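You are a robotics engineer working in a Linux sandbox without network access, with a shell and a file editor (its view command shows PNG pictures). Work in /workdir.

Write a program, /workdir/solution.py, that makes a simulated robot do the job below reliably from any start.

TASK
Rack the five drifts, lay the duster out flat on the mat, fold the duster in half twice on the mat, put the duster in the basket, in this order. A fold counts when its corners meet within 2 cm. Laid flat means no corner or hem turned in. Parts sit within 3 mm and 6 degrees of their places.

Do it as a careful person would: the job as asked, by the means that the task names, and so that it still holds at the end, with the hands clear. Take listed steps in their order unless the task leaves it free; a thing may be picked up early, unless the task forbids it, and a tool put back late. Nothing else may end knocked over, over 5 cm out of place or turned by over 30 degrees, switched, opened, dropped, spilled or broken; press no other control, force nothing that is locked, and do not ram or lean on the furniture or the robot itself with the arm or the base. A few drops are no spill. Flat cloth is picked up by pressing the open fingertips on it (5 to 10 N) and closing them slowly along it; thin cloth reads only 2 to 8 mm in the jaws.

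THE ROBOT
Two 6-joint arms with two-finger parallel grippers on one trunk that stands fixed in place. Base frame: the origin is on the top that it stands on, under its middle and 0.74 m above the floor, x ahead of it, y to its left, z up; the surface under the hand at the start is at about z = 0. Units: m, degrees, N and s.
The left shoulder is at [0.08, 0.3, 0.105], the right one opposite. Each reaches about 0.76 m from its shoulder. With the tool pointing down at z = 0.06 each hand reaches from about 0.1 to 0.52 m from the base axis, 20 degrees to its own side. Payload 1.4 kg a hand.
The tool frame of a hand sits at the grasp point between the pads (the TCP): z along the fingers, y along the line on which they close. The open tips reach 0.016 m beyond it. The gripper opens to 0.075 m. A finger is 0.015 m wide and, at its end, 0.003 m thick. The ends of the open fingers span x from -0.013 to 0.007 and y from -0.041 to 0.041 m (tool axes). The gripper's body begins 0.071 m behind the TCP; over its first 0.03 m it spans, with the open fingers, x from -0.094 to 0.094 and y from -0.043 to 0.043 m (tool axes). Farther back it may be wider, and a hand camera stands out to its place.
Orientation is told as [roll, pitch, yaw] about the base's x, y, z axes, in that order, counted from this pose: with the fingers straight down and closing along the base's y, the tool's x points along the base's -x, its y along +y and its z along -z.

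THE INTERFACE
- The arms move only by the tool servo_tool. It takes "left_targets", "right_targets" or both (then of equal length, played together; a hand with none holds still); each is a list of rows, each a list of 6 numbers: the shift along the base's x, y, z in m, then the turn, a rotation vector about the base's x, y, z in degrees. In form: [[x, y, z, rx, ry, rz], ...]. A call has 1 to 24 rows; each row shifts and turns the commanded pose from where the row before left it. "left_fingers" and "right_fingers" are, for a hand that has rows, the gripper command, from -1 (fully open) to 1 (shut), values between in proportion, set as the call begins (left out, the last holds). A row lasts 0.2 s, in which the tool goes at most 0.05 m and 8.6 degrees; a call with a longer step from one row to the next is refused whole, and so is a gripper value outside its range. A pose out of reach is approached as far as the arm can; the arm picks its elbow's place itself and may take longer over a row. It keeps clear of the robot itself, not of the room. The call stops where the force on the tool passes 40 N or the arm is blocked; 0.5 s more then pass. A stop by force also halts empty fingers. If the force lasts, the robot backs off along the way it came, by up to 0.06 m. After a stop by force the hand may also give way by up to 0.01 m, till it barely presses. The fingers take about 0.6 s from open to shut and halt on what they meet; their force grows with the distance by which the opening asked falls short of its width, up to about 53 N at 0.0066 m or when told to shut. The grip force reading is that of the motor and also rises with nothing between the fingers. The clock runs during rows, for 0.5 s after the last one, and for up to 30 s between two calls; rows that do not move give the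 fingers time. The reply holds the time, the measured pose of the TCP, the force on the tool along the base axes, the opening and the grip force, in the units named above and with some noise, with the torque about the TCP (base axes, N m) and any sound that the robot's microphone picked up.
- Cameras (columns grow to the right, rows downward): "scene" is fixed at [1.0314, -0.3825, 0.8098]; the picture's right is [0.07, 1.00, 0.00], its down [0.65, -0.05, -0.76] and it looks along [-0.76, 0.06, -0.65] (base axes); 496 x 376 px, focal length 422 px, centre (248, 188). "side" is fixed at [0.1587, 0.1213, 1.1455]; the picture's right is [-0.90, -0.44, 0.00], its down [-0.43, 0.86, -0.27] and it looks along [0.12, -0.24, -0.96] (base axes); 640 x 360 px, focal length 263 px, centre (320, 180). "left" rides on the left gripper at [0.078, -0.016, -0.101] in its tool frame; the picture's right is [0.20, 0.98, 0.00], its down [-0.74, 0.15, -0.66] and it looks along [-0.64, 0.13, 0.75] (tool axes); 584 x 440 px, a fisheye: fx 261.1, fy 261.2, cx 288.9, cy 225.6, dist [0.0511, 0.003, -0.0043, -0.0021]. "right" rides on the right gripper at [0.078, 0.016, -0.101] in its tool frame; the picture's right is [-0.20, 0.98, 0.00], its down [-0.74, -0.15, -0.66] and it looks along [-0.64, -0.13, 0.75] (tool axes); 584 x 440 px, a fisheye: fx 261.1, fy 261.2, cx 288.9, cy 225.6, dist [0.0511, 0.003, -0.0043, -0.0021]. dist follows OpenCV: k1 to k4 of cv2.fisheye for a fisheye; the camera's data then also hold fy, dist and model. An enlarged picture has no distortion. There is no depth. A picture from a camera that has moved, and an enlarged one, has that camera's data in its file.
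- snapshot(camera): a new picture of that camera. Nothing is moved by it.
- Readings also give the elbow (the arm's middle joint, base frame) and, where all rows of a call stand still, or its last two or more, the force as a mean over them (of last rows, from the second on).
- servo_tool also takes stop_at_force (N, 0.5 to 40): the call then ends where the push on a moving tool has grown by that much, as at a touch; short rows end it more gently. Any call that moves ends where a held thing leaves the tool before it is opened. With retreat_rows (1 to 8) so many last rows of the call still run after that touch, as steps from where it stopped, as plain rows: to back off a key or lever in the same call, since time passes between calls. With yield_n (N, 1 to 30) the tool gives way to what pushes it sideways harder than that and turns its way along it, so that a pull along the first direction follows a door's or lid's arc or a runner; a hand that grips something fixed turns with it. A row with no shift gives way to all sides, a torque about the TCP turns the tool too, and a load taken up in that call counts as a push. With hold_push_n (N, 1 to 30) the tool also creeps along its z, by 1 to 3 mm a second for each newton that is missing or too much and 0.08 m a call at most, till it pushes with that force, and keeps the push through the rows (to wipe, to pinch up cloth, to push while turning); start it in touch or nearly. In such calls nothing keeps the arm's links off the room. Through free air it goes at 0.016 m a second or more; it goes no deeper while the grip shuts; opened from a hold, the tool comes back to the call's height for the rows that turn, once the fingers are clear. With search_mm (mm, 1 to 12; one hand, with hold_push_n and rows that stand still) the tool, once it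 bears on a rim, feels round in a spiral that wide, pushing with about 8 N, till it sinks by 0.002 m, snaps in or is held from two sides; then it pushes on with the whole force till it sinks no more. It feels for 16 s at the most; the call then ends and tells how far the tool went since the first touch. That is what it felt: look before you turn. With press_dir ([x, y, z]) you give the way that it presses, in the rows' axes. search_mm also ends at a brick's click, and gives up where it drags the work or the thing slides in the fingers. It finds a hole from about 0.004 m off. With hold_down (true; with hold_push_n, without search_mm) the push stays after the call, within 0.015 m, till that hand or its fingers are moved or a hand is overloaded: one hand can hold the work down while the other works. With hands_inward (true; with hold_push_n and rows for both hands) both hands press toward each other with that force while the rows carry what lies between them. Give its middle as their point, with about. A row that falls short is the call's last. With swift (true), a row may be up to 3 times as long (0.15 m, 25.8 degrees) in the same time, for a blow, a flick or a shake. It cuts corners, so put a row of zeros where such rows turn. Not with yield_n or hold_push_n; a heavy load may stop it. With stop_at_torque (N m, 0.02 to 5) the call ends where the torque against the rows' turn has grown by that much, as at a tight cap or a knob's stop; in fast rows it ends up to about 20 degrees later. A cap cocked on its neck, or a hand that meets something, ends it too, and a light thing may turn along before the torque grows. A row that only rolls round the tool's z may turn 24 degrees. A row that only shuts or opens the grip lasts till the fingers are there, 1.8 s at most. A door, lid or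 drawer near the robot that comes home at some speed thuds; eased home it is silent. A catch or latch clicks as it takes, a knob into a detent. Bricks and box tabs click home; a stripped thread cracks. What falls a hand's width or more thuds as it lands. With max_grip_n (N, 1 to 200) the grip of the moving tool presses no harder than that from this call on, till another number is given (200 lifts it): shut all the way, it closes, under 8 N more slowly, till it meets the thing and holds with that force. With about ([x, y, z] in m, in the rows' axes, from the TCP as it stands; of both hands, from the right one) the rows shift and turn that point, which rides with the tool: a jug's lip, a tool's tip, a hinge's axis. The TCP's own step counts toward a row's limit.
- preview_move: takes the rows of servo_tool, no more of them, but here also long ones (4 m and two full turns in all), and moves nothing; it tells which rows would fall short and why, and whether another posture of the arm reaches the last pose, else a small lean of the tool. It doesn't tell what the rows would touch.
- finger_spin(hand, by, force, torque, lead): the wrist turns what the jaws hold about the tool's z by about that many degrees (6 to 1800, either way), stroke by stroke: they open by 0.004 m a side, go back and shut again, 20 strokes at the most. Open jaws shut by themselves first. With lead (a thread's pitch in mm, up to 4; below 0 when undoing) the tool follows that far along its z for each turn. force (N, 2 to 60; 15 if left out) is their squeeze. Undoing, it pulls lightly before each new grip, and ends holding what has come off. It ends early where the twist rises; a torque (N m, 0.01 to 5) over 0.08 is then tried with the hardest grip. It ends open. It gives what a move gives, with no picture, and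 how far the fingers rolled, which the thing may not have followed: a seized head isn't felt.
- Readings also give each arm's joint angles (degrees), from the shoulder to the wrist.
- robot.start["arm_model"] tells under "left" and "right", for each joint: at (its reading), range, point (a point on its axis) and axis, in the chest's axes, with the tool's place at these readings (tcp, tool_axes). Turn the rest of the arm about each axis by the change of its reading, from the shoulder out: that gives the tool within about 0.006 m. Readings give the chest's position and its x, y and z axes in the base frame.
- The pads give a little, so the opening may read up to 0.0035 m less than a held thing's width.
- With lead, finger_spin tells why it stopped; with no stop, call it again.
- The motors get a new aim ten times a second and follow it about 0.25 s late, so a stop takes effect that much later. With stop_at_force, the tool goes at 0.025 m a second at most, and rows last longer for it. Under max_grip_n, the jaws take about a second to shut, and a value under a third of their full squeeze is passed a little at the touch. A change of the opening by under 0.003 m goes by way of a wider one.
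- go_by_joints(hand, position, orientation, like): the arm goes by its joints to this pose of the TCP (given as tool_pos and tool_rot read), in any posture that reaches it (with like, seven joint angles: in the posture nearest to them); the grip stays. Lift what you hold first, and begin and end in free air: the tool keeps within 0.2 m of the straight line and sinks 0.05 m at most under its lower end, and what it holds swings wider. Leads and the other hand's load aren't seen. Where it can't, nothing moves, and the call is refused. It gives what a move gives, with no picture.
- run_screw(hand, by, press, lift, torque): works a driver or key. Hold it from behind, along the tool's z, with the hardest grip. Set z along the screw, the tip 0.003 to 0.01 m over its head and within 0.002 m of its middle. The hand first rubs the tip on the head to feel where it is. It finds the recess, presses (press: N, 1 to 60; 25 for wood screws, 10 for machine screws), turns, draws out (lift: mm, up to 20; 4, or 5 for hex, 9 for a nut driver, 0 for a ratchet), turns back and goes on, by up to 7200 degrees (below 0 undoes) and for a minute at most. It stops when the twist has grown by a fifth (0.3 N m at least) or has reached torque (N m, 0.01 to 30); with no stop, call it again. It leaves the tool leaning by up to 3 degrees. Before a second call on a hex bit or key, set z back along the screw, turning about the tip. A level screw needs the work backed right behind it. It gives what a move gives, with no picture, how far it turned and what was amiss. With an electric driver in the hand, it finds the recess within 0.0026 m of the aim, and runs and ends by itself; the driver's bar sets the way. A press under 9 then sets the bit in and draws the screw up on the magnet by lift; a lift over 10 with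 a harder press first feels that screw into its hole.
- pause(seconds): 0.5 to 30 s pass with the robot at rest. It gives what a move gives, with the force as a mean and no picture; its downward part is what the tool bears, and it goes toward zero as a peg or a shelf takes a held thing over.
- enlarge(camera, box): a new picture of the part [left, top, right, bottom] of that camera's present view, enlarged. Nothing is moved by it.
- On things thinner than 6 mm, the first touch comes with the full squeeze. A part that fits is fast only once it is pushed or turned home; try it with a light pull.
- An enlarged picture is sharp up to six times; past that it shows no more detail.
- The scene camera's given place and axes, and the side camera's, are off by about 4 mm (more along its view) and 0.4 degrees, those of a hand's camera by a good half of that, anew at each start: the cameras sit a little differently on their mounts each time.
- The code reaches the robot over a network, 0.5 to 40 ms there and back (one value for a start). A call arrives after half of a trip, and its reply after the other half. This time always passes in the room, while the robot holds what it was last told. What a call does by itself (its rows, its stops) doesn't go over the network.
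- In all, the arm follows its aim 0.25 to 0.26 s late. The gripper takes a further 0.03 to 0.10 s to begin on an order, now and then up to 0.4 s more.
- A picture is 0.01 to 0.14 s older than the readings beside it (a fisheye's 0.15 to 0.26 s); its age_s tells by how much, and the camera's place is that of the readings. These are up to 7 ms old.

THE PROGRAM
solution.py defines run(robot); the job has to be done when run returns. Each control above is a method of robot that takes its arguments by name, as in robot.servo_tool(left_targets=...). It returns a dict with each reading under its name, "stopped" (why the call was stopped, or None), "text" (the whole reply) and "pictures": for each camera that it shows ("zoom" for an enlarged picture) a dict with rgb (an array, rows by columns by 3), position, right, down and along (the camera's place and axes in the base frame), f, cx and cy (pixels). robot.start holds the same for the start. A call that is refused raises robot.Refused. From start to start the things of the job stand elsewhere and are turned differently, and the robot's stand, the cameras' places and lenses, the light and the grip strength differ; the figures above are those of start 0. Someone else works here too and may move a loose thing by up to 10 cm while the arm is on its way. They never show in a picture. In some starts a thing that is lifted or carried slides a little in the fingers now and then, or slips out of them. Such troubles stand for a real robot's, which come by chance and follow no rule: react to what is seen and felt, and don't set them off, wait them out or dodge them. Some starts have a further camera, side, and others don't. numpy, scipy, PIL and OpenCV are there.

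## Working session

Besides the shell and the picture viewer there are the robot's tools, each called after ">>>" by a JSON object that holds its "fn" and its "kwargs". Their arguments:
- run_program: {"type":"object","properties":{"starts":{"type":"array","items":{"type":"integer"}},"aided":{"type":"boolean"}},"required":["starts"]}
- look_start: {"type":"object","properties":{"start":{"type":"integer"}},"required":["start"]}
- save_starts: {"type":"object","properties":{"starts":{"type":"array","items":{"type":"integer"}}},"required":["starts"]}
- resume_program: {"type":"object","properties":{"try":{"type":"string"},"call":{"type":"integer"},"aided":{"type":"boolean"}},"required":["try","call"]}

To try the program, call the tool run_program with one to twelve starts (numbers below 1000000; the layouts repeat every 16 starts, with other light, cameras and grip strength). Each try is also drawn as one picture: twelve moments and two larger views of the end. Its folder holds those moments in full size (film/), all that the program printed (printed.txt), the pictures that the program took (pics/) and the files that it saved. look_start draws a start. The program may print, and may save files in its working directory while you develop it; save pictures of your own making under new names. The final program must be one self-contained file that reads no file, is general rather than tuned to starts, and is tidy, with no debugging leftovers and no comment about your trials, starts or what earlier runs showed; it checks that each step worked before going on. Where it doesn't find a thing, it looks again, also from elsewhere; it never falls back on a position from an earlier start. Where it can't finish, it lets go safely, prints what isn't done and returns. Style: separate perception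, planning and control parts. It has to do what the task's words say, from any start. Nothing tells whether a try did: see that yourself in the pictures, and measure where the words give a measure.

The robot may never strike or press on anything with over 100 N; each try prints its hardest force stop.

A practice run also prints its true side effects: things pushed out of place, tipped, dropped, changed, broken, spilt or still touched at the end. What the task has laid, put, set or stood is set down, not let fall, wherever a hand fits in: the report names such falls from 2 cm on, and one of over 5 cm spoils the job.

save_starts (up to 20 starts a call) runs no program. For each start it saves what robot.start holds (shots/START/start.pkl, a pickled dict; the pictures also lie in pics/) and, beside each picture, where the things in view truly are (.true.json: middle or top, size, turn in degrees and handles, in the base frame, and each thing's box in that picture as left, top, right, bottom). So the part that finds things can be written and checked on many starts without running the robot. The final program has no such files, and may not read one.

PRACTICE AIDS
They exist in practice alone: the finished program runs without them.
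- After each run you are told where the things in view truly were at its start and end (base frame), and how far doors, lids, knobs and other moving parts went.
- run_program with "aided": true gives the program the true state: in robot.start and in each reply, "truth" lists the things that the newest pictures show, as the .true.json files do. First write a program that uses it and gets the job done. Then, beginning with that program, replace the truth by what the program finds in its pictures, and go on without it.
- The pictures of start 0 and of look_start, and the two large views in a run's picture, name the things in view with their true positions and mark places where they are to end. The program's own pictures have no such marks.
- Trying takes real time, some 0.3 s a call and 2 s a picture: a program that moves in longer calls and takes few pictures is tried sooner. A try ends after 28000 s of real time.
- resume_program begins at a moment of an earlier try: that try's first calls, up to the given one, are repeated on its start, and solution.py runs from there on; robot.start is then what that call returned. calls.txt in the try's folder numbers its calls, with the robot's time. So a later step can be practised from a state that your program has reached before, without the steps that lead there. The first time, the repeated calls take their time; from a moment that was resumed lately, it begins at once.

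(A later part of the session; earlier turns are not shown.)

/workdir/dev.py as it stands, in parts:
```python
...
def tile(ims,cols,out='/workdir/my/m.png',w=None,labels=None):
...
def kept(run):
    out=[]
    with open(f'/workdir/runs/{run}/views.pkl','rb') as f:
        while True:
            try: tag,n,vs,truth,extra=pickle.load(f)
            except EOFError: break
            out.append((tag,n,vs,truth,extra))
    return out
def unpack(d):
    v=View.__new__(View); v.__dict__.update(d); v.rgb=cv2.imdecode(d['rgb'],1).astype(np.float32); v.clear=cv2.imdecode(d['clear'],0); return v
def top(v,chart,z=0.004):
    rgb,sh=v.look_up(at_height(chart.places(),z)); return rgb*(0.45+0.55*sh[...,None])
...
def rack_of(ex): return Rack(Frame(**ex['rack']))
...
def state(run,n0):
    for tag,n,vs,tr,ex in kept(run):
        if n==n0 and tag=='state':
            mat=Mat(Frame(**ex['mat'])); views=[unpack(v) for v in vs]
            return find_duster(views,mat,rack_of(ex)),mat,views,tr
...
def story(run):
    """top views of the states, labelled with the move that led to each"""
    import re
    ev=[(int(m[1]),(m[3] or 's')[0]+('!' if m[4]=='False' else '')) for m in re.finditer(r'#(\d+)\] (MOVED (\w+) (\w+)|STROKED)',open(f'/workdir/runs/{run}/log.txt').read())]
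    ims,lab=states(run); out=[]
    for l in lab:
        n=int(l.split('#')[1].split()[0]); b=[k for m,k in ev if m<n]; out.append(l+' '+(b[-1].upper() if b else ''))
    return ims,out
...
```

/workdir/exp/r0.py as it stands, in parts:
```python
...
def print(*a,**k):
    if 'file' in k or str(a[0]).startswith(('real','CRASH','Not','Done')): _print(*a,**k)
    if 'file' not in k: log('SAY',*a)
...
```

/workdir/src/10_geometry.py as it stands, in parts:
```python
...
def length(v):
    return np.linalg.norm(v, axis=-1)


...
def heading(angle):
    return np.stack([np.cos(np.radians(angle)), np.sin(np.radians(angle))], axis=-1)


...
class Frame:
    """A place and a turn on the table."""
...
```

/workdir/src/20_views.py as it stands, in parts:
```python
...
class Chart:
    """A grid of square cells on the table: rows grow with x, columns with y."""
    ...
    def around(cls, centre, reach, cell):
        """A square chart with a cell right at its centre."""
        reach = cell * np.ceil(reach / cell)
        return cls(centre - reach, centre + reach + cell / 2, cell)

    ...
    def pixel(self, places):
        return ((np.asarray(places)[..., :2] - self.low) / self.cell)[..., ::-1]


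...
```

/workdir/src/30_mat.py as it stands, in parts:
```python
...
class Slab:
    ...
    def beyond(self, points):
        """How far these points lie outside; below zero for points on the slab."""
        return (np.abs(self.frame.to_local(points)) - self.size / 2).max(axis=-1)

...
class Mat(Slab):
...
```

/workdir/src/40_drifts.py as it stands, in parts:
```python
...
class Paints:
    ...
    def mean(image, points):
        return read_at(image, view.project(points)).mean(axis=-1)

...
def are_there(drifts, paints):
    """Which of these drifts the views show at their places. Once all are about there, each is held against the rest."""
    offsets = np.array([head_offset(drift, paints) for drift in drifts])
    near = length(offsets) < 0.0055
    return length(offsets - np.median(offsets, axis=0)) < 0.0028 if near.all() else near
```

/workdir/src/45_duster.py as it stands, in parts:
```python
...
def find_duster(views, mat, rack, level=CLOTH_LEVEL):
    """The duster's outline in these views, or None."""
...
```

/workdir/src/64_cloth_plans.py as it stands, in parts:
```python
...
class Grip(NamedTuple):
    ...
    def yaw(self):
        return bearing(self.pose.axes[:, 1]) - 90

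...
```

```bash
cd /workdir && cut -c1-200 runs/056_start115/log.txt; sed -n 1,97p src/62_drift_plans.py | grep -v '^$'
```

```text
[168s #8] SURVEY [1 1 1 1 0] [(4, 4, 0)]
[176s #16]   FING 4  chg [2.7, 2.7, -1.3] err [0.7, 2.9, 5.3] tilt 3 0.9 slant -1 head [2.0, 1.8, -10.7]
[179s #19]   FING 4  chg [-0.2, 0.1, -4.1] err [-0.7, 4.6, 2.5] tilt 3 1.2 slant 0 head [-1.0, 2.2, -5.4]
[185s #24]   DOWN [-0.2, 1.3, 24.4] [1.4, -2.5, 13.9]
[186s #27]   FING 4  chg [1.9, -5.4, 4.5] err [1.1, 2.5, 5.9] tilt 5 8.0 slant -6 head [2.8, 1.3, -10.2]
[194s #33]   DOWN [0.5, -2.9, 29.0] [2.1, -3.7, 15.4]
[195s #36]   FING 4  chg [-0.1, -4.1, 6.8] err [1.6, 3.2, 11.5] tilt 1 2.8 slant -9 head [6.2, 1.2, -18.0]
[202s #42]   DOWN [-0.5, 3.1, 19.9] [1.4, -4.5, 11.0]
[204s #45]   FING 4  chg [1.0, -0.4, -1.5] err [-0.3, 5.6, 12.0] tilt 4 0.6 slant -9 head [7.2, 1.2, -20.5]
[211s #51]   DOWN [-1.7, 8.7, 24.5] [2.6, -6.0, 23.3]
[213s #54]   FING 4  chg [0.8, -1.8, -1.7] err [0.3, 6.0, 15.3] tilt 5 1.6 slant -13 head [8.0, 1.3, -20.9]
[220s #60]   DOWN [-1.4, 3.7, 21.8] [2.1, -2.6, 12.3]
[222s #61] SAY The orange drift: it would not go into its tube.
[227s #64]   DOWN [152.7, 19.6, 15.1] [-1.8, -5.7, 13.5]
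[235s #74] SURVEY [1 1 1 1 0] [(4, 3, 0)]
[243s #82]   FING 4  chg [0.4, -0.3, 0.4] err [0.9, 0.1, 0.0] tilt 0 1.7 slant -1 head [-1.6, 0.3, -6.3]
[246s #85]   FING 4  chg [-1.0, 3.1, -4.3] err [-1.2, 1.9, -2.3] tilt 2 1.0 slant -2 head [-3.6, -0.1, -1.6]
[252s #91]   DOWN [-0.9, 0.3, 20.4] [1.2, -3.7, 14.6]
[254s #94]   FING 4  chg [0.2, -0.3, 1.7] err [1.3, -1.8, -2.2] tilt 2 0.7 slant -2 head [-2.0, 0.4, -4.1]
[260s #100]   DOWN [0.4, -1.3, 8.7] [-0.9, -0.5, -2.0]
[264s #106] SURVEY [1 1 1 1 1] []
[264s #106] RACKED
[267s #108] SAY real 105 cpu 9
# ======================================================================================
# Planning: how to hold a drift
# ======================================================================================
GRIP_BELOW_HEAD = 0.011
WIDE_MARGIN, NARROW_MARGIN = 0.02, 0.01
WANTED_CLEARANCE = 0.012
SLANTS_TO_RACK, SLANT_TO_STAND = (-8, 38), 60
def obstacles(drifts, rack):
    """Balls (x, y, z, radius) that stand for these drifts and the rack's tubes."""
    balls = [[*(drift.centre + share * (DRIFT_LENGTH / 2 - 0.7 * drift.radius) * drift.axis), drift.radius]
             for drift in drifts for share in (-0.5, 0.3, 1.0)]
    tubes = [[*rack.socket(i), rack.LIP - 0.8 * bore - 0.003, bore + rack.WALL] for i, bore in enumerate(rack.BORES)]
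    return np.array(balls + tubes)
def clearance(hand, poses, opening, balls):
    """The room between the hand, at each of these poses, and the balls or the table."""
    parts = hand_parts(opening)[:3] + camera_parts(hand)[:1]
    local = np.vstack([points_within(corners, count) for corners, count in zip(parts, (9, 9, 4, 3))])
    points = poses.position[:, None] + local @ np.swapaxes(poses.axes, -1, -2)
    gaps = [length(points - ball[:3]).min(axis=1) - ball[3] for ball in balls]
    return np.min(gaps + [(points[..., 2] + np.where(local[:, 2] > 0, 0.011, 0.004)).min(axis=1)], axis=0)
def awkwardness(hand, poses, opening, balls):
    """Zero where the hand can come down to these poses with room to spare."""
    cost = 30 * hardship(hand, poses) + 10 * hardship(hand, poses.moved(0.04 * UP))
    easy = cost < cost.min() + 400
    lacking = 1000 * np.maximum(WANTED_CLEARANCE - clearance(hand, poses.item(easy), opening, balls), 0.0)
    cost[easy] += 3 * lacking + lacking ** 2
    return np.where(easy, cost, np.inf)
def sideways(hand, poses):
    """How far the jaws are turned from the way that the arm points."""
    return np.abs(wrap(bearing(poses.axes[..., 1]) - 90 - arm_bearing(hand, poses.position)))
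def slant(held):
    """The lean of the fingers when the drift that they hold, given in tool axes, is upright."""
    return np.degrees(np.arctan2(-held.axis[0], -held.axis[2]))
def bringing(start, end):
    """The shortest turn that takes one direction to another."""
    return Rotation.align_vectors([end], [start])[0].as_matrix()
def grasp_for(hand, drift, balls):
    """The best grasp of a drift: its cost, its pose, and the drift with its head at the end that is held."""
    pads = np.array([-0.003, 0.0, np.interp(drift.centre[2], (0.008, 0.018), (0.012, 0.005))])
    slants = range(0, 46, 3) if drift.axis[2] > 0.99 else (-90, -72, -55, -40, -20, 0, 15, 30, 42, 55, 72, 90)
    yaw, lean, _ = box_points(range(0, 360, 10), slants, (0,)).T
    further_moves = ((lean < SLANTS_TO_RACK[0]) | (lean > SLANTS_TO_RACK[1])) + 2.0 * (np.abs(lean) > SLANT_TO_STAND)
    grasps = []
    for way in [drift] if drift.axis[2] > 0.5 else [drift, drift.end_for_end()]:
        axes = bringing(UP, way.axis) @ attitude(yaw + bearing(way.axis), lean)
        below_head = np.where(np.abs(lean) > SLANT_TO_STAND, DRIFT_LENGTH * (0.5 - 0.3 * way.axis[2]), GRIP_BELOW_HEAD)
        options = Pose.placing(pads, way.head - column(below_head) * way.axis, axes)
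        cost = (awkwardness(hand, options, 2 * drift.radius + WIDE_MARGIN, balls) + 0.2 * sideways(hand, options)
                + np.abs(lean) + 60 * further_moves)
        grasps.append((cost.min(), options.item(cost.argmin()), way))
    return min(grasps, key=lambda grasp: grasp[0])
def best_of(hand, options, held, balls):
    cost = awkwardness(hand, options, 2 * held.radius + NARROW_MARGIN, balls) + 0.2 * sideways(hand, options)
    return options.item(cost.argmin())
def standing_pose(hand, held, foot, balls):
    """The best pose that stands a drift, given in tool axes, with its foot at this point."""
    axes = attitude(np.arange(0, 360, 5), np.full(72, np.clip(slant(held), -49, 49)))
    return best_of(hand, Pose.placing(held.foot, foot, axes), held, balls)
def plumbed(pose, held, foot):
    """The pose nearest to this one that has the held drift exactly upright, with its foot at this point."""
    return Pose.placing(held.foot, foot, bringing(pose.axes @ held.axis, UP) @ pose.axes)
def regrasp_pose(hand, held, rack, balls):
    """A pose that leaves a drift beside the rack for a better grasp: upright, or else lying across the arm."""
    spots = rack.frame.to_base(box_points(np.arange(-0.04, 0.17, 0.02), np.arange(-0.2, 0.07, 0.02), (0,)))
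    room = np.minimum((length(spots[:, None] - balls[:, :2]) - balls[:, 3]).min(axis=1), rack.beyond(spots) + 0.01)
    spot = spots[np.argmax(5 * np.minimum(room, 0.06) - length(spots - FOOT[hand]))]
    if abs(slant(held)) <= SLANT_TO_STAND:
        return standing_pose(hand, held, at_height(spot, 0.0), balls)
    axes = attitude(arm_bearing(hand, spot) + np.array([-100, 100]), np.full(2, wrap(slant(held) - 90, 180)))
    return best_of(hand, Pose.placing(held.centre, at_height(spot, held.radius), axes), held, balls)
```

```bash
cd /workdir && sed -i 's/axis=0)) < 0.0028 if near/axis=0)) < 0.004 if near/' src/40_drifts.py; cat > /tmp/e.py <<'F'
from dev import *
I=[];L=[]
for s in STARTS:
    i,l=story(f'{RUN}_start{s}')
    for k in range(len(l)-1):
        if l[k].endswith('D') and l[k+1].endswith('E'):
            j=k+2 if k+2<len(l) and l[k+2].endswith('E') and float(l[k+2].split()[2])>0.5 else k+1
            I+=[i[k],i[j]];L+=[l[k],l[j]]
print(len(I))
tile([i[15:,20:-40] for i in I],8,w=235,labels=L)
F
(echo "RUN='055';STARTS=range(106,118)"; cat /tmp/e.py) | python3 -
```

```text
56
```

View /workdir/my/m.png

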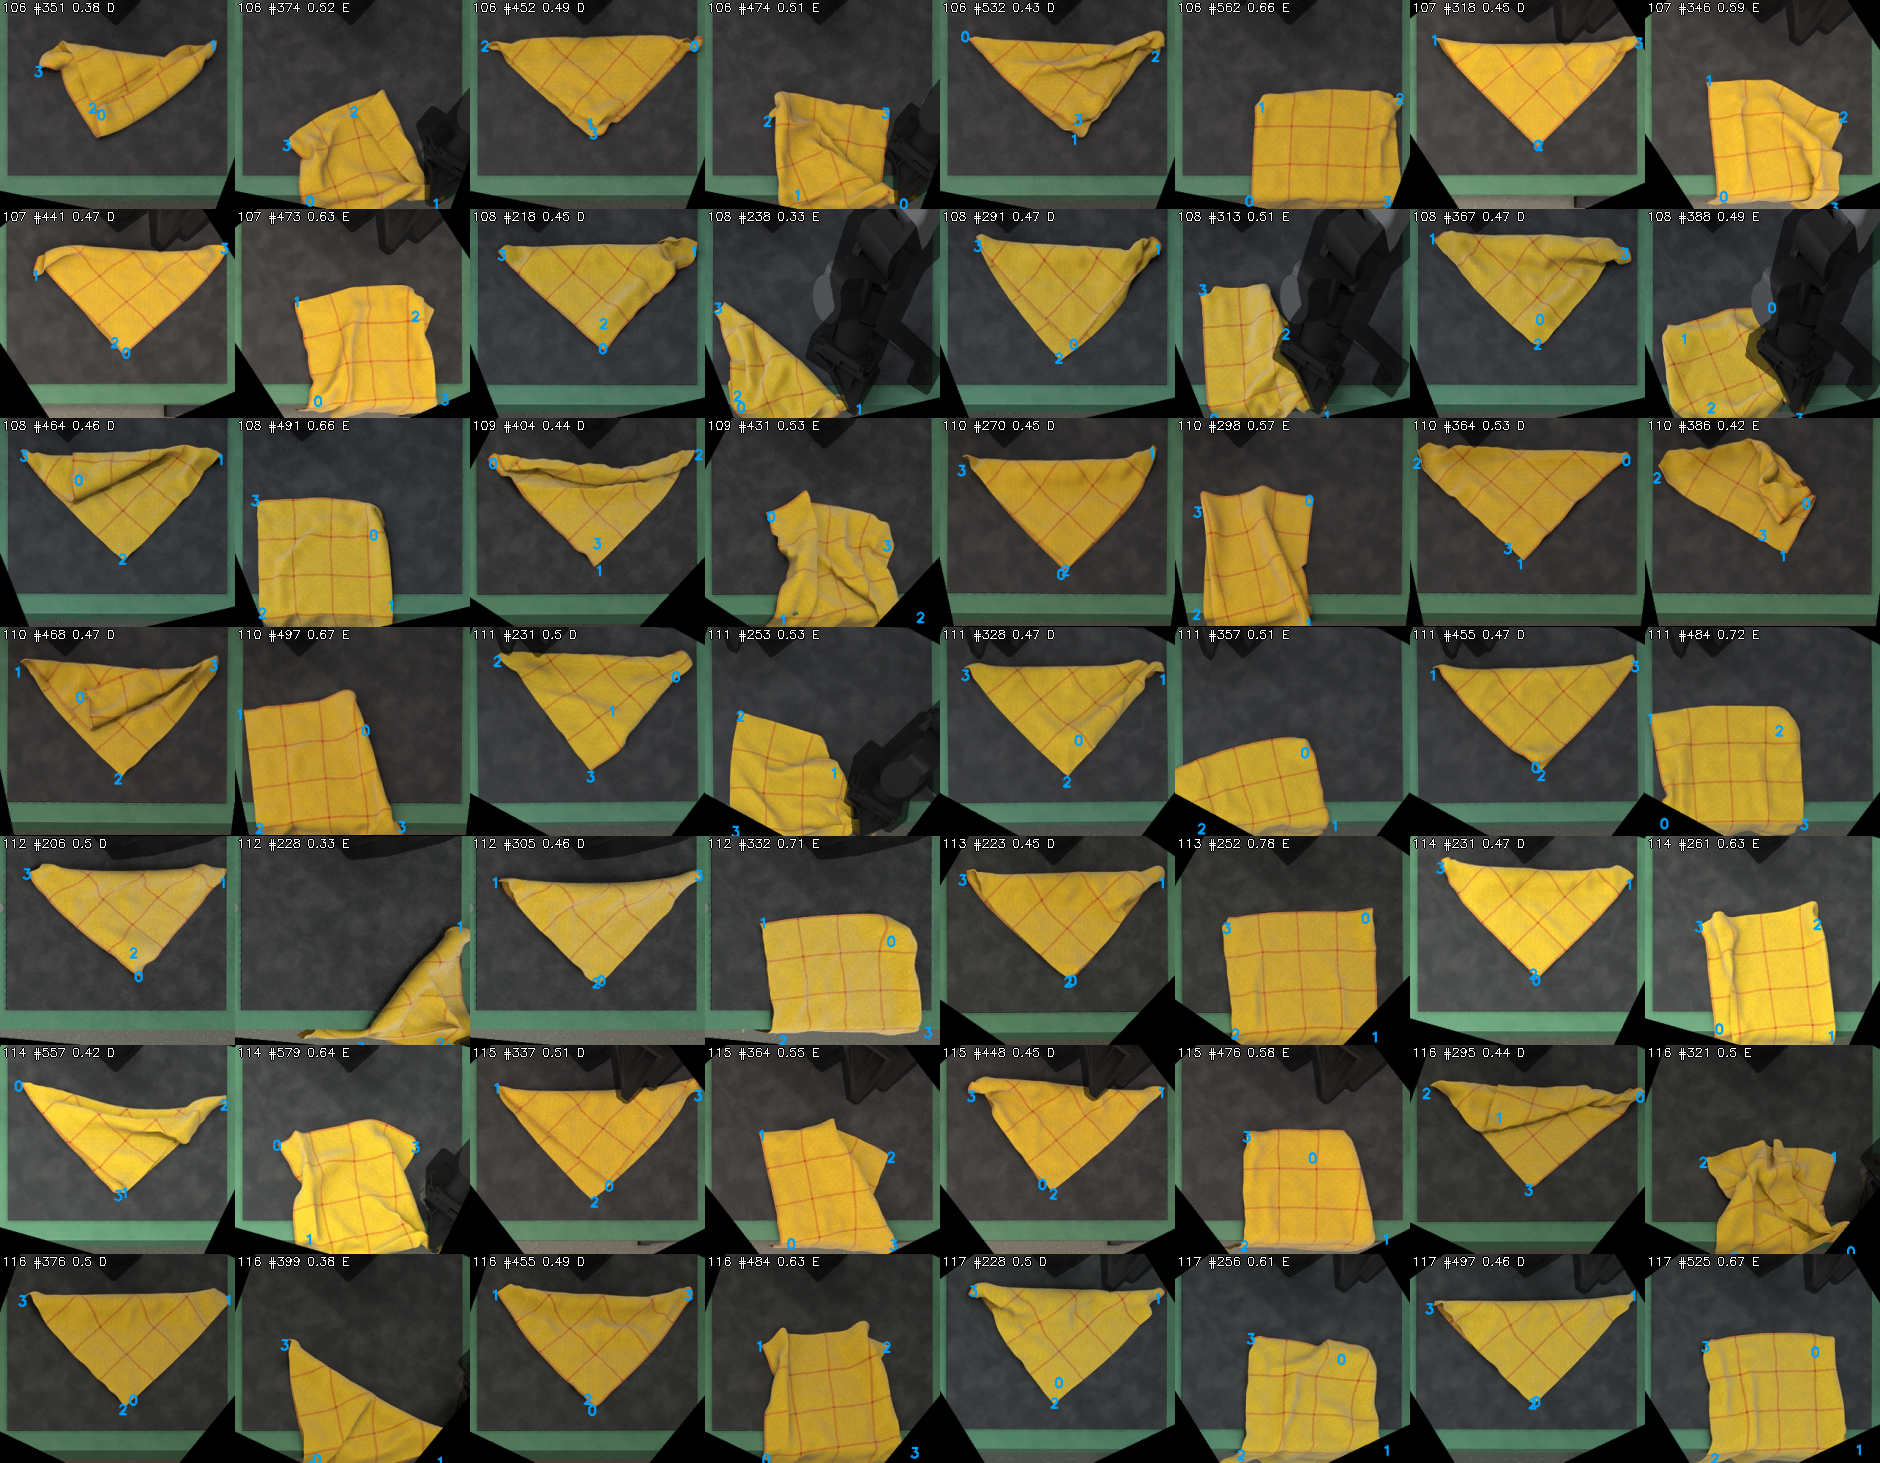

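```bash
cd /workdir && for s in $(seq 106 117); do grep -A9 "MOVED \(edge\|hem\)" runs/055_start$s/log.txt | grep -E "MOVED|area" | grep -A1 -E "edge|hem" | grep area | sed -E 's/.*area ([0-9.]+).*open ([0-9.]+).*/\1:\2/' | tr '\n' ' '; done; echo; python3 - <<'F'
from dev import *
I=[];L=[]
for s,n in ((113,296),(113,368),(113,505),(114,375),(114,535),(117,347),(117,426),(106,626),(109,545),(111,545),(112,544),(107,586)):
    o,mat,views,tr=state(f'055_start{s}',n); C=np.array(tr['duster']['own_corners'])
    ts=[min(o.tips,key=lambda t:length(t.point-c[:2])) for c in C]; k=int(np.argmax([t.cover for t in ts])); t=ts[k]
    ch=Chart.around(t.point+0.025*t.inward,0.05,0.00045)
    for v in (views[0],views[-1]):
        im=np.ascontiguousarray(top(v,ch,0.006)); cv2.circle(im,tuple(ch.pixel(C[k]).round().astype(int).tolist()),3,(0,160,255),-1)
        I.append(im); L.append(f'{s} #{n} cov {t.cover:.2f} z {C[k,2]}')
    print(s,n,k,(1000*length(C-np.roll(C,-1,axis=0))).round(),(1000*length(C[:2]-C[2:])).round())
tile(I,8,labels=L)
F
```

```text
0.39:0.52 0.44:0.51 0.58:0.76 0.55:0.69 0.56:0.63 0.59:0.64 0.53:0.64 0.25:0.33 0.42:0.51 0.4:0.49 0.56:0.67 0.56:0.68 0.48:0.55 0.6:0.66 0.53:0.6 0.43:0.42 0.54:0.68 0.44:0.53 0.46:0.55 0.38:0.5 0.68:0.74 0.26:0.33 0.65:0.73 0.68:0.81 0.69:0.81 0.69:0.8 0.74:0.78 0.67:0.76 0.62:0.76 0.68:0.78 0.59:0.66 0.5:0.63 0.67:0.78 0.68:0.79 0.59:0.64 0.51:0.58 0.53:0.6 0.43:0.5 0.28:0.38 0.59:0.65 0.47:0.59 0.57:0.67 0.6:0.69 0.68:0.78 0.66:0.76 0.62:0.68 0.82:0.82 
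113 296 3 [313. 314. 300. 305.] [447. 425.]
113 368 3 [306. 313. 310. 314.] [440. 439.]
113 505 3 [316. 314. 310. 312.] [446. 440.]
114 375 1 [306. 313. 313. 315.] [446. 436.]
114 535 1 [308. 314. 315. 317.] [446. 441.]
117 347 3 [312. 316. 311. 309.] [442. 441.]
117 426 3 [316. 314. 310. 311.] [447. 438.]
106 626 3 [268. 299. 302. 297.] [447. 374.]
109 545 1 [312. 311. 313. 311.] [447. 435.]
111 545 2 [314. 313. 283. 313.] [418. 445.]
112 544 1 [299. 308. 314. 276.] [413. 433.]
107 586 3 [317. 313. 316. 314.] [444. 447.]
```

View /workdir/my/m.png

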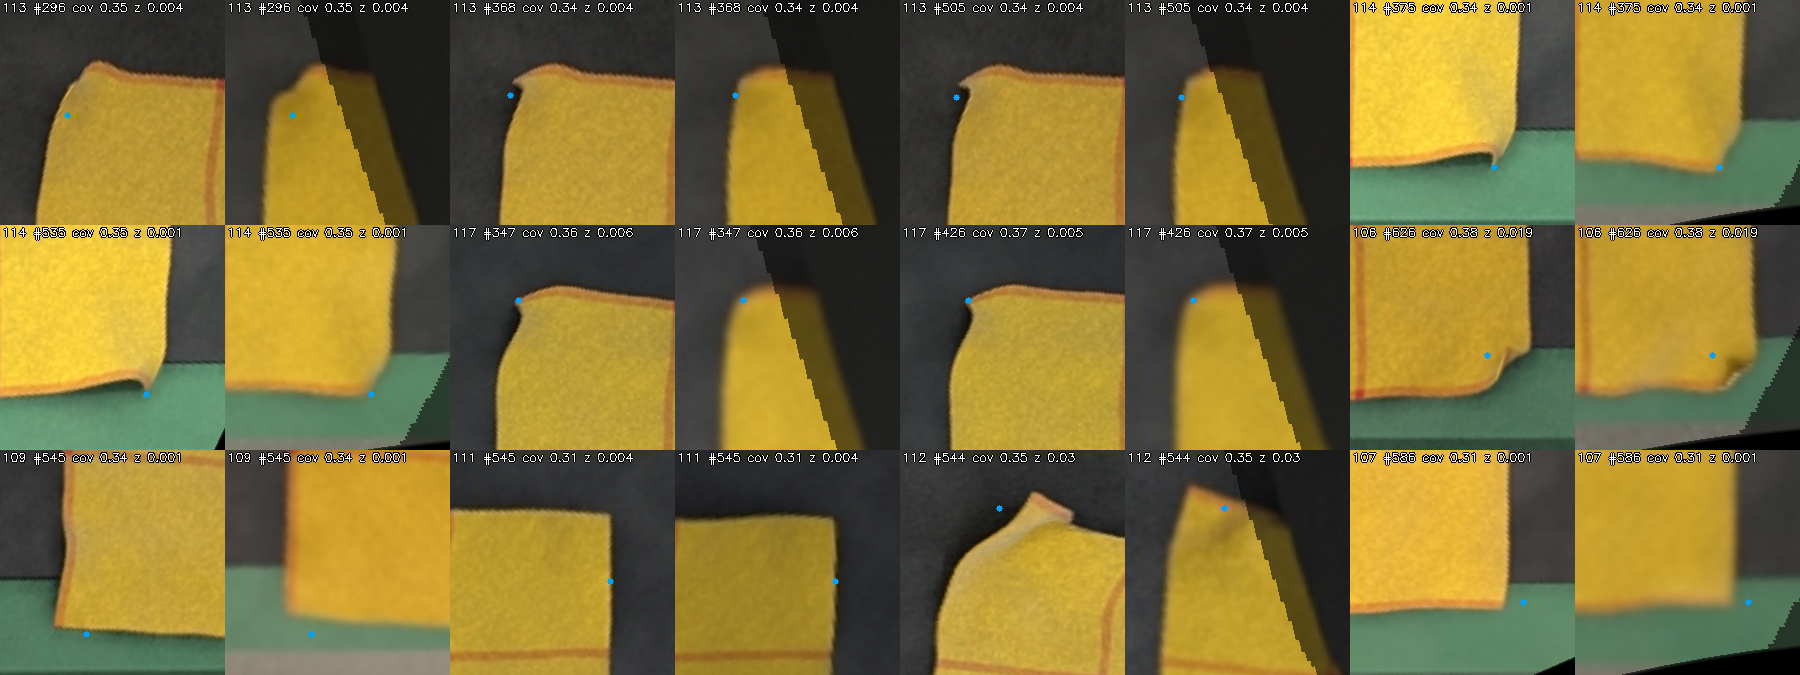

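```bash
cd /workdir && python3 - <<'F'
from dev import *
import os,re
A=[];B=[]
for run in sorted(os.listdir('runs')):
    if run[:3] not in ('055','045'): continue
    log=open(f'runs/{run}/log.txt').read()
    hang=[int(m[1]) for m in re.finditer(r'MOVED (?:edge|hem)(?:.*\n)+?.*#(\d+)\] STATE',log)] if run[:3]=='055' else []
    for tag,n,vs,tr,ex in kept(run):
        if tag=='state' and 'duster' in tr and (tr['duster']['lies_open']>0.94 or n in hang):
            mat=Mat(Frame(**ex['mat'])); o=find_duster([unpack(v) for v in vs],mat,rack_of(ex)); C=np.array(tr['duster']['own_corners'])
            if n in hang: B.append((round(o.area,2),round(o.area*(o.cells[:,0]<0.35).mean(),2),round(np.percentile(o.cells[:,0],5),2),tr['duster']['centre'][0],tr['duster']['centre'][2],run[-3:],n)); continue
            if mat.beyond(o.rim).max()>0.035: continue
            p=o.rim[(o.rim@heading(np.array([45,135,225,315])+o.yaw()).T).argmax(axis=0)]; C=C[:,:2]
            A.append((round(o.area,3),round(1000*length(p-np.roll(p,1,axis=0)).min()),round(1000*length(p[:2]-p[2:]).min()),'|',round(1000*length(C-np.roll(C,1,axis=0)).min()),round(1000*length(C[:2]-C[2:]).min()),tr['duster']['lies_open'],tr['duster']['top_z'],run[-3:],n))
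for a in sorted(A): print(*a)
for b in sorted(B)[:24]: print(*b)
F
```

```text
0.978 293 423 | 289 436 0.95 0.018 102 299
0.987 286 417 | 280 423 0.95 0.029 112 424
0.987 300 431 | 288 429 0.96 0.018 t97 424
0.988 283 417 | 287 426 0.95 0.035 112 473
0.993 287 429 | 288 426 0.96 0.017 t99 310
0.994 299 434 | 291 428 0.95 0.018 t97 484
1.001 294 423 | 283 418 0.97 0.02 111 545
1.003 290 420 | 276 412 0.98 0.019 111 525
1.004 297 437 | 288 429 0.96 0.024 104 531
1.009 300 432 | 291 436 0.97 0.02 104 478
1.01 297 434 | 294 436 0.97 0.016 102 354
1.011 290 429 | 289 431 0.97 0.02 103 555
1.011 296 430 | 297 431 0.98 0.015 t99 543
1.012 299 438 | 291 433 0.97 0.022 104 505
1.014 297 432 | 298 431 0.98 0.017 t99 515
1.017 297 431 | 300 430 0.98 0.016 t99 490
1.018 302 438 | 302 442 0.98 0.018 102 499
1.018 305 440 | 304 443 0.98 0.018 102 440
1.024 303 434 | 305 434 0.98 0.015 t99 605
1.025 300 425 | 300 425 0.98 0.014 t99 425
1.027 305 437 | 305 437 0.97 0.015 105 400
1.03 306 441 | 303 441 0.98 0.018 102 469
1.036 302 432 | 306 439 1.0 0.013 113 368
1.036 304 436 | 309 439 0.99 0.013 117 405
1.038 299 427 | 300 425 0.99 0.018 113 296
1.039 299 428 | 300 425 0.99 0.018 113 317
1.039 305 435 | 309 441 0.98 0.013 113 463
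1.039 306 431 | 309 436 0.99 0.013 113 410
1.04 308 431 | 309 437 0.99 0.013 113 389
1.042 302 434 | 305 437 1.0 0.012 117 327
1.042 306 439 | 310 441 0.99 0.014 114 354
1.046 305 436 | 306 436 1.0 0.015 114 375
1.048 308 435 | 310 438 1.0 0.013 117 426
1.048 308 436 | 310 440 1.0 0.014 113 483
1.048 309 440 | 312 443 1.0 0.012 107 546
1.049 305 435 | 310 440 1.0 0.014 113 505
1.051 308 439 | 313 443 1.0 0.013 113 555
1.051 309 442 | 313 444 1.0 0.011 107 586
1.052 303 438 | 309 441 1.0 0.013 117 347
1.052 306 440 | 309 441 1.0 0.014 114 444
1.054 311 442 | 313 444 1.0 0.011 107 567
1.058 306 441 | 308 441 1.0 0.014 114 535
1.058 308 441 | 307 441 1.0 0.014 114 515
0.25 0.05 0.31 0.431 0.004 108 238
0.26 0.07 0.29 0.434 -0.001 112 228
0.28 0.05 0.3 0.426 0.007 116 399
0.38 0.06 0.33 0.449 -0.018 111 399
0.39 0.09 0.31 0.423 0.007 106 374
0.4 0.12 0.3 0.424 0.001 108 388
0.42 0.18 0.25 0.393 0.014 108 313
0.43 0.17 0.29 0.407 0.011 116 321
0.43 0.43 0.14 0.218 0.009 110 386
0.44 0.16 0.29 0.411 0.011 106 474
0.44 0.18 0.27 0.419 0.013 111 253
0.46 0.13 0.3 0.437 0.001 111 350
0.47 0.13 0.3 0.432 -0.01 116 552
0.48 0.23 0.26 0.398 0.012 109 424
0.5 0.16 0.3 0.424 -0.011 114 305
0.51 0.26 0.25 0.389 0.014 115 357
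0.53 0.14 0.3 0.429 -0.015 107 517
0.53 0.25 0.25 0.398 0.011 115 469
0.53 0.28 0.24 0.382 0.008 110 291
0.54 0.3 0.24 0.383 0.009 110 490
0.55 0.18 0.29 0.421 -0.01 106 649
0.56 0.21 0.29 0.416 -0.001 108 537
0.56 0.25 0.26 0.389 0.01 108 484
0.56 0.25 0.26 0.392 0.013 107 339
```

```bash
cd /workdir && for s in 107 111; do sed -n '/PHASE fold /,$p' runs/055_start$s/log.txt | grep -v -e " press " -e " drag " -e " down " -e "SAY real" | cut -c1-175; done; python3 - <<'F'
from dev import *
R=[(unpack(vs[0]).rgb,f'{run[9:]} #{n} {tag}') for run in ('055_start107','055_start111') for tag,n,vs,tr,ex in kept(run) if tag not in ('state',)]
R=[(cv2.resize(r[0],(300,228),interpolation=cv2.INTER_AREA),r[1]) for r in R]
tile([r[0] for r in R],6,labels=[r[1] for r in R])
F
```

```text
[791s #588] PHASE fold  open 1.0
[791s #588] MOVED fold True {'left': ([288.3, -159.7], -89, 20, 0.055, 17), 'right': ([286.8, -425.7], -92, 0, 0.055, 7)}
[810s #602]   shut {'left': (0.0024, 51.3), 'right': (0.0022, 51.2)}
[822s #611] STATE TRUE [[0.374, -0.435, 0.006], [0.403, -0.423, 0.004], [0.402, -0.105, 0.004], [0.403, -0.125, 0.007]] 0.53 0.025
[822s #611]   area 0.54 [174.4, 331.8] 01:31 23:20 open 0.53
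[826s #617] STATE TRUE [[0.368, -0.428, 0.005], [0.406, -0.418, 0.004], [0.403, -0.102, 0.004], [0.403, -0.12, 0.008]] 0.51 0.029
[826s #617]   area 0.54 [176.0, 328.4] 01:39 23:18 open 0.51
[826s #617]   OPEN 0 [32.8, 7.5] true [38.0, 10.0, -1.0] upper err [-0.4, -4.5]
[826s #617]   OPEN 1 [8.0, 10.2] true [0.0, 18.0, -4.0] upper err [-0.6, -4.8]
[849s #628] STROKED {'right': ([343.1, -400.8], [26.3, 6.0], [3.9, 0.5])}
[849s #632] STATE TRUE [[0.394, -0.421, 0.007], [0.406, -0.418, 0.004], [0.4, -0.1, 0.004], [0.401, -0.118, 0.007]] 0.49 0.033
[849s #632]   area 0.51 [166.5, 321.2] 01:13 23:18 open 0.49
[849s #632]   OPEN 0 [6.3, 11.8] true [12.0, 3.0, -3.0] upper err [3.2, -10.1]
[849s #632]   OPEN 1 [5.2, 11.9] true [-1.0, 18.0, -3.0] upper err [-0.3, -5.7]
[868s #642] STROKED {'right': ([370.6, -150.0], [4.1, 9.5], [-5.0, -4.3])}
[868s #646] STATE TRUE [[0.393, -0.421, 0.007], [0.406, -0.418, 0.004], [0.4, -0.1, 0.004], [0.398, -0.113, 0.007]] 0.49 0.036
[868s #646]   area 0.52 [166.2, 322.5] 01:14 23:13 open 0.49
[868s #646]   OPEN 0 [13.2, 11.1] true [13.0, 3.0, -3.0] upper err [1.7, -9.3]
[868s #646]   OPEN 1 [6.3, 11.2] true [2.0, 13.0, -3.0] upper err [-1.4, -8.2]
[885s #655] STROKED {'right': ([367.5, -400.9], [10.6, 8.9], [-1.4, -1.1])}
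[885s #659] STATE TRUE [[0.402, -0.414, 0.006], [0.406, -0.418, 0.004], [0.399, -0.1, 0.004], [0.397, -0.113, 0.007]] 0.48 0.038
[885s #659]   area 0.51 [166.7, 319.8] 01:6 23:13 open 0.48
[885s #659]   OPEN 0 [7.3, -6.3] true [4.0, -4.0, -2.0] upper err [4.4, 8.5]
[885s #659]   OPEN 1 [5.1, -6.3] true [2.0, 13.0, -3.0] upper err [-0.9, -4.9]
[885s #659] PHASE fold_again 01:6 23:13 open 0.48
[902s #672]   shut {'right': (0.0027, 51.3)}
[902s #672] GATHER [384.9, -124.2] [383.7, -124.5]
[902s #672]  right [ 0.388 -0.131  0.025] w 0.0027 F [0.1, 1.1, -2.3] g 51.3
[902s #673]  TRUE [[0.412, -0.396, 0.006], [0.417, -0.395, 0.004], [0.399, -0.111, 0.044], [0.39, -0.121, 0.05]] 0.44 0.059
[910s #679] STATE TRUE [[0.414, -0.265, 0.009], [0.409, -0.305, 0.008], [0.259, -0.336, 0.171], [0.243, -0.338, 0.172]] 0.34 0.176
[910s #679]   area 0.27 [171.8, 182.5] 01:40 23:16 open 0.34
[916s #683] peek TRUE [[0.414, -0.265, 0.009], [0.412, -0.303, 0.008], [0.417, -0.286, 0.035], [0.403, -0.285, 0.042]] 0.24 0.052
[916s #683]  right [ 0.398 -0.286  0.019] w 0.0027 F [3.7, 1.3, 0.7] g 51.4
[916s #683]  left [ 0.346 -0.183  0.034] w 0.0022 F [3.2, -5.4, -1.3] g 51.5
[928s #692] STATE TRUE [[0.414, -0.265, 0.008], [0.412, -0.303, 0.008], [0.425, -0.296, 0.004], [0.418, -0.292, 0.028]] 0.26 0.038
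[928s #692]   area 0.27 [169.5, 174.0] 01:38 02:33 03:34 12:15 13:24 23:25 open 0.26
[950s #709] STATE TRUE [[0.414, -0.264, 0.004], [0.412, -0.304, 0.008], [0.428, -0.28, 0.019], [0.423, -0.296, 0.013]] 0.27 0.038
[950s #709]   area 0.28 [168.8, 176.1] 01:40 02:26 03:34 12:31 13:14 23:18 open 0.27
[950s #711] PHASE stow 01:40 02:26 03:34 12:31 13:14 23:18 open 0.27
[975s #724]   shut {'right': (0.0027, 22.9)}
[975s #724] GATHER [257.2, -213.1] [248.2, -216.8]
[975s #724]  right [ 0.254 -0.212  0.026] w 0.0027 F [-2.4, -1.3, -1.2] g 22.9
[975s #725]  TRUE [[0.408, -0.256, 0.004], [0.407, -0.298, 0.006], [0.424, -0.272, 0.02], [0.418, -0.291, 0.011]] 0.24 0.077
[995s #736] BASKET TRUE [[0.267, 0.006, 0.006], [0.239, 0.004, 0.008], [0.251, -0.02, 0.027], [0.234, 0.005, 0.009]] 0.27 0.052
[995s #736] 01:28 02:37 03:33 12:33 13:5 23:35 open 0.27
[997s #739] PHASE done 01:28 02:37 03:33 12:33 13:5 23:35 open 0.27
[997s #739] SAY Done: the drifts are racked and the folded duster lies in the basket.
[792s #547] PHASE fold  open 0.97
[792s #547] MOVED fold True {'left': ([285.5, -142.6], -87, 15, 0.055, 14), 'right': ([290.4, -405.1], -90, 5, 0.055, 10)}
[810s #562]   shut {'left': (0.0023, 51.3), 'right': (0.002, 50.8)}
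[823s #571] STATE TRUE [[0.361, -0.427, 0.006], [0.381, -0.432, 0.017], [0.399, -0.117, 0.009], [0.4, -0.121, 0.009]] 0.5 0.025
[823s #571]   area 0.52 [163.1, 319.2] 01:23 23:4 open 0.5
[827s #577] STATE TRUE [[0.354, -0.414, 0.006], [0.372, -0.42, 0.017], [0.393, -0.106, 0.01], [0.394, -0.109, 0.011]] 0.49 0.028
[827s #577]   area 0.5 [161.7, 316.5] 01:22 23:3 open 0.49
[827s #577]   OPEN 0 [4.9, -5.0] true [-18.0, 6.0, -11.0] upper err [-10.7, 2.9]
[827s #577]   OPEN 1 [2.0, -4.7] true [-1.0, 3.0, -1.0] upper err [-12.8, 0.5]
[827s #577] PHASE fold_again 01:22 23:3 open 0.49
[851s #591]   shut {'right': (0.0026, 51.0)}
[851s #591] GATHER [368.7, -126.0] [364.4, -125.8]
[851s #591]  right [ 0.364 -0.128  0.024] w 0.0026 F [-0.4, -0.4, -2.9] g 51.0
[851s #592]  TRUE [[0.358, -0.408, 0.006], [0.378, -0.414, 0.016], [0.376, -0.124, 0.04], [0.384, -0.118, 0.034]] 0.45 0.05
[860s #598] STATE TRUE [[0.388, -0.258, 0.024], [0.412, -0.258, 0.016], [0.23, -0.334, 0.161], [0.235, -0.339, 0.156]] 0.34 0.171
[860s #598]   area 0.31 [157.6, 215.4] 01:25 23:9 open 0.34
[869s #604] peek TRUE [[0.382, -0.265, 0.015], [0.405, -0.259, 0.01], [0.394, -0.258, 0.035], [0.401, -0.259, 0.028]] 0.24 0.046
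[869s #604]  right [ 0.379 -0.258  0.017] w 0.0026 F [-0.7, 1.1, -1.5] g 51.0
[869s #604]  left [ 0.322 -0.15   0.032] w 0.002 F [1.4, -3.9, -0.8] g 51.3
[881s #613] STATE TRUE [[0.384, -0.267, 0.016], [0.407, -0.263, 0.01], [0.403, -0.253, 0.035], [0.415, -0.26, 0.028]] 0.25 0.04
[881s #613]   area 0.25 [162.3, 165.3] 01:24 02:30 03:34 12:27 13:20 23:16 open 0.25
[901s #628] STATE TRUE [[0.388, -0.274, 0.009], [0.413, -0.269, 0.004], [0.414, -0.26, 0.02], [0.422, -0.267, 0.018]] 0.26 0.024
[901s #628]   area 0.26 [162.7, 165.2] 01:26 02:32 03:36 12:18 13:17 23:11 open 0.26
[901s #630] PHASE stow 01:26 02:32 03:36 12:18 13:17 23:11 open 0.26
[927s #646]   shut {'right': (0.0041, 50.9)}
[927s #646] GATHER [228.0, -188.7] [228.3, -189.8]
[927s #646]  right [ 0.242 -0.178  0.03 ] w 0.0041 F [0.0, 0.2, -1.7] g 50.9
[927s #647]  TRUE [[0.389, -0.264, 0.016], [0.403, -0.257, 0.01], [0.405, -0.245, 0.026], [0.412, -0.254, 0.025]] 0.21 0.06
[948s #659] BASKET TRUE [[0.206, 0.131, 0.007], [0.214, 0.127, 0.007], [0.224, 0.116, 0.019], [0.211, 0.117, 0.017]] 0.26 0.033
[948s #659] 01:9 02:26 03:18 12:19 13:14 23:13 open 0.26
[950s #661] PHASE done 01:9 02:26 03:18 12:19 13:14 23:13 open 0.26
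[950s #661] SAY Done: the drifts are racked and the folded duster lies in the basket.
```

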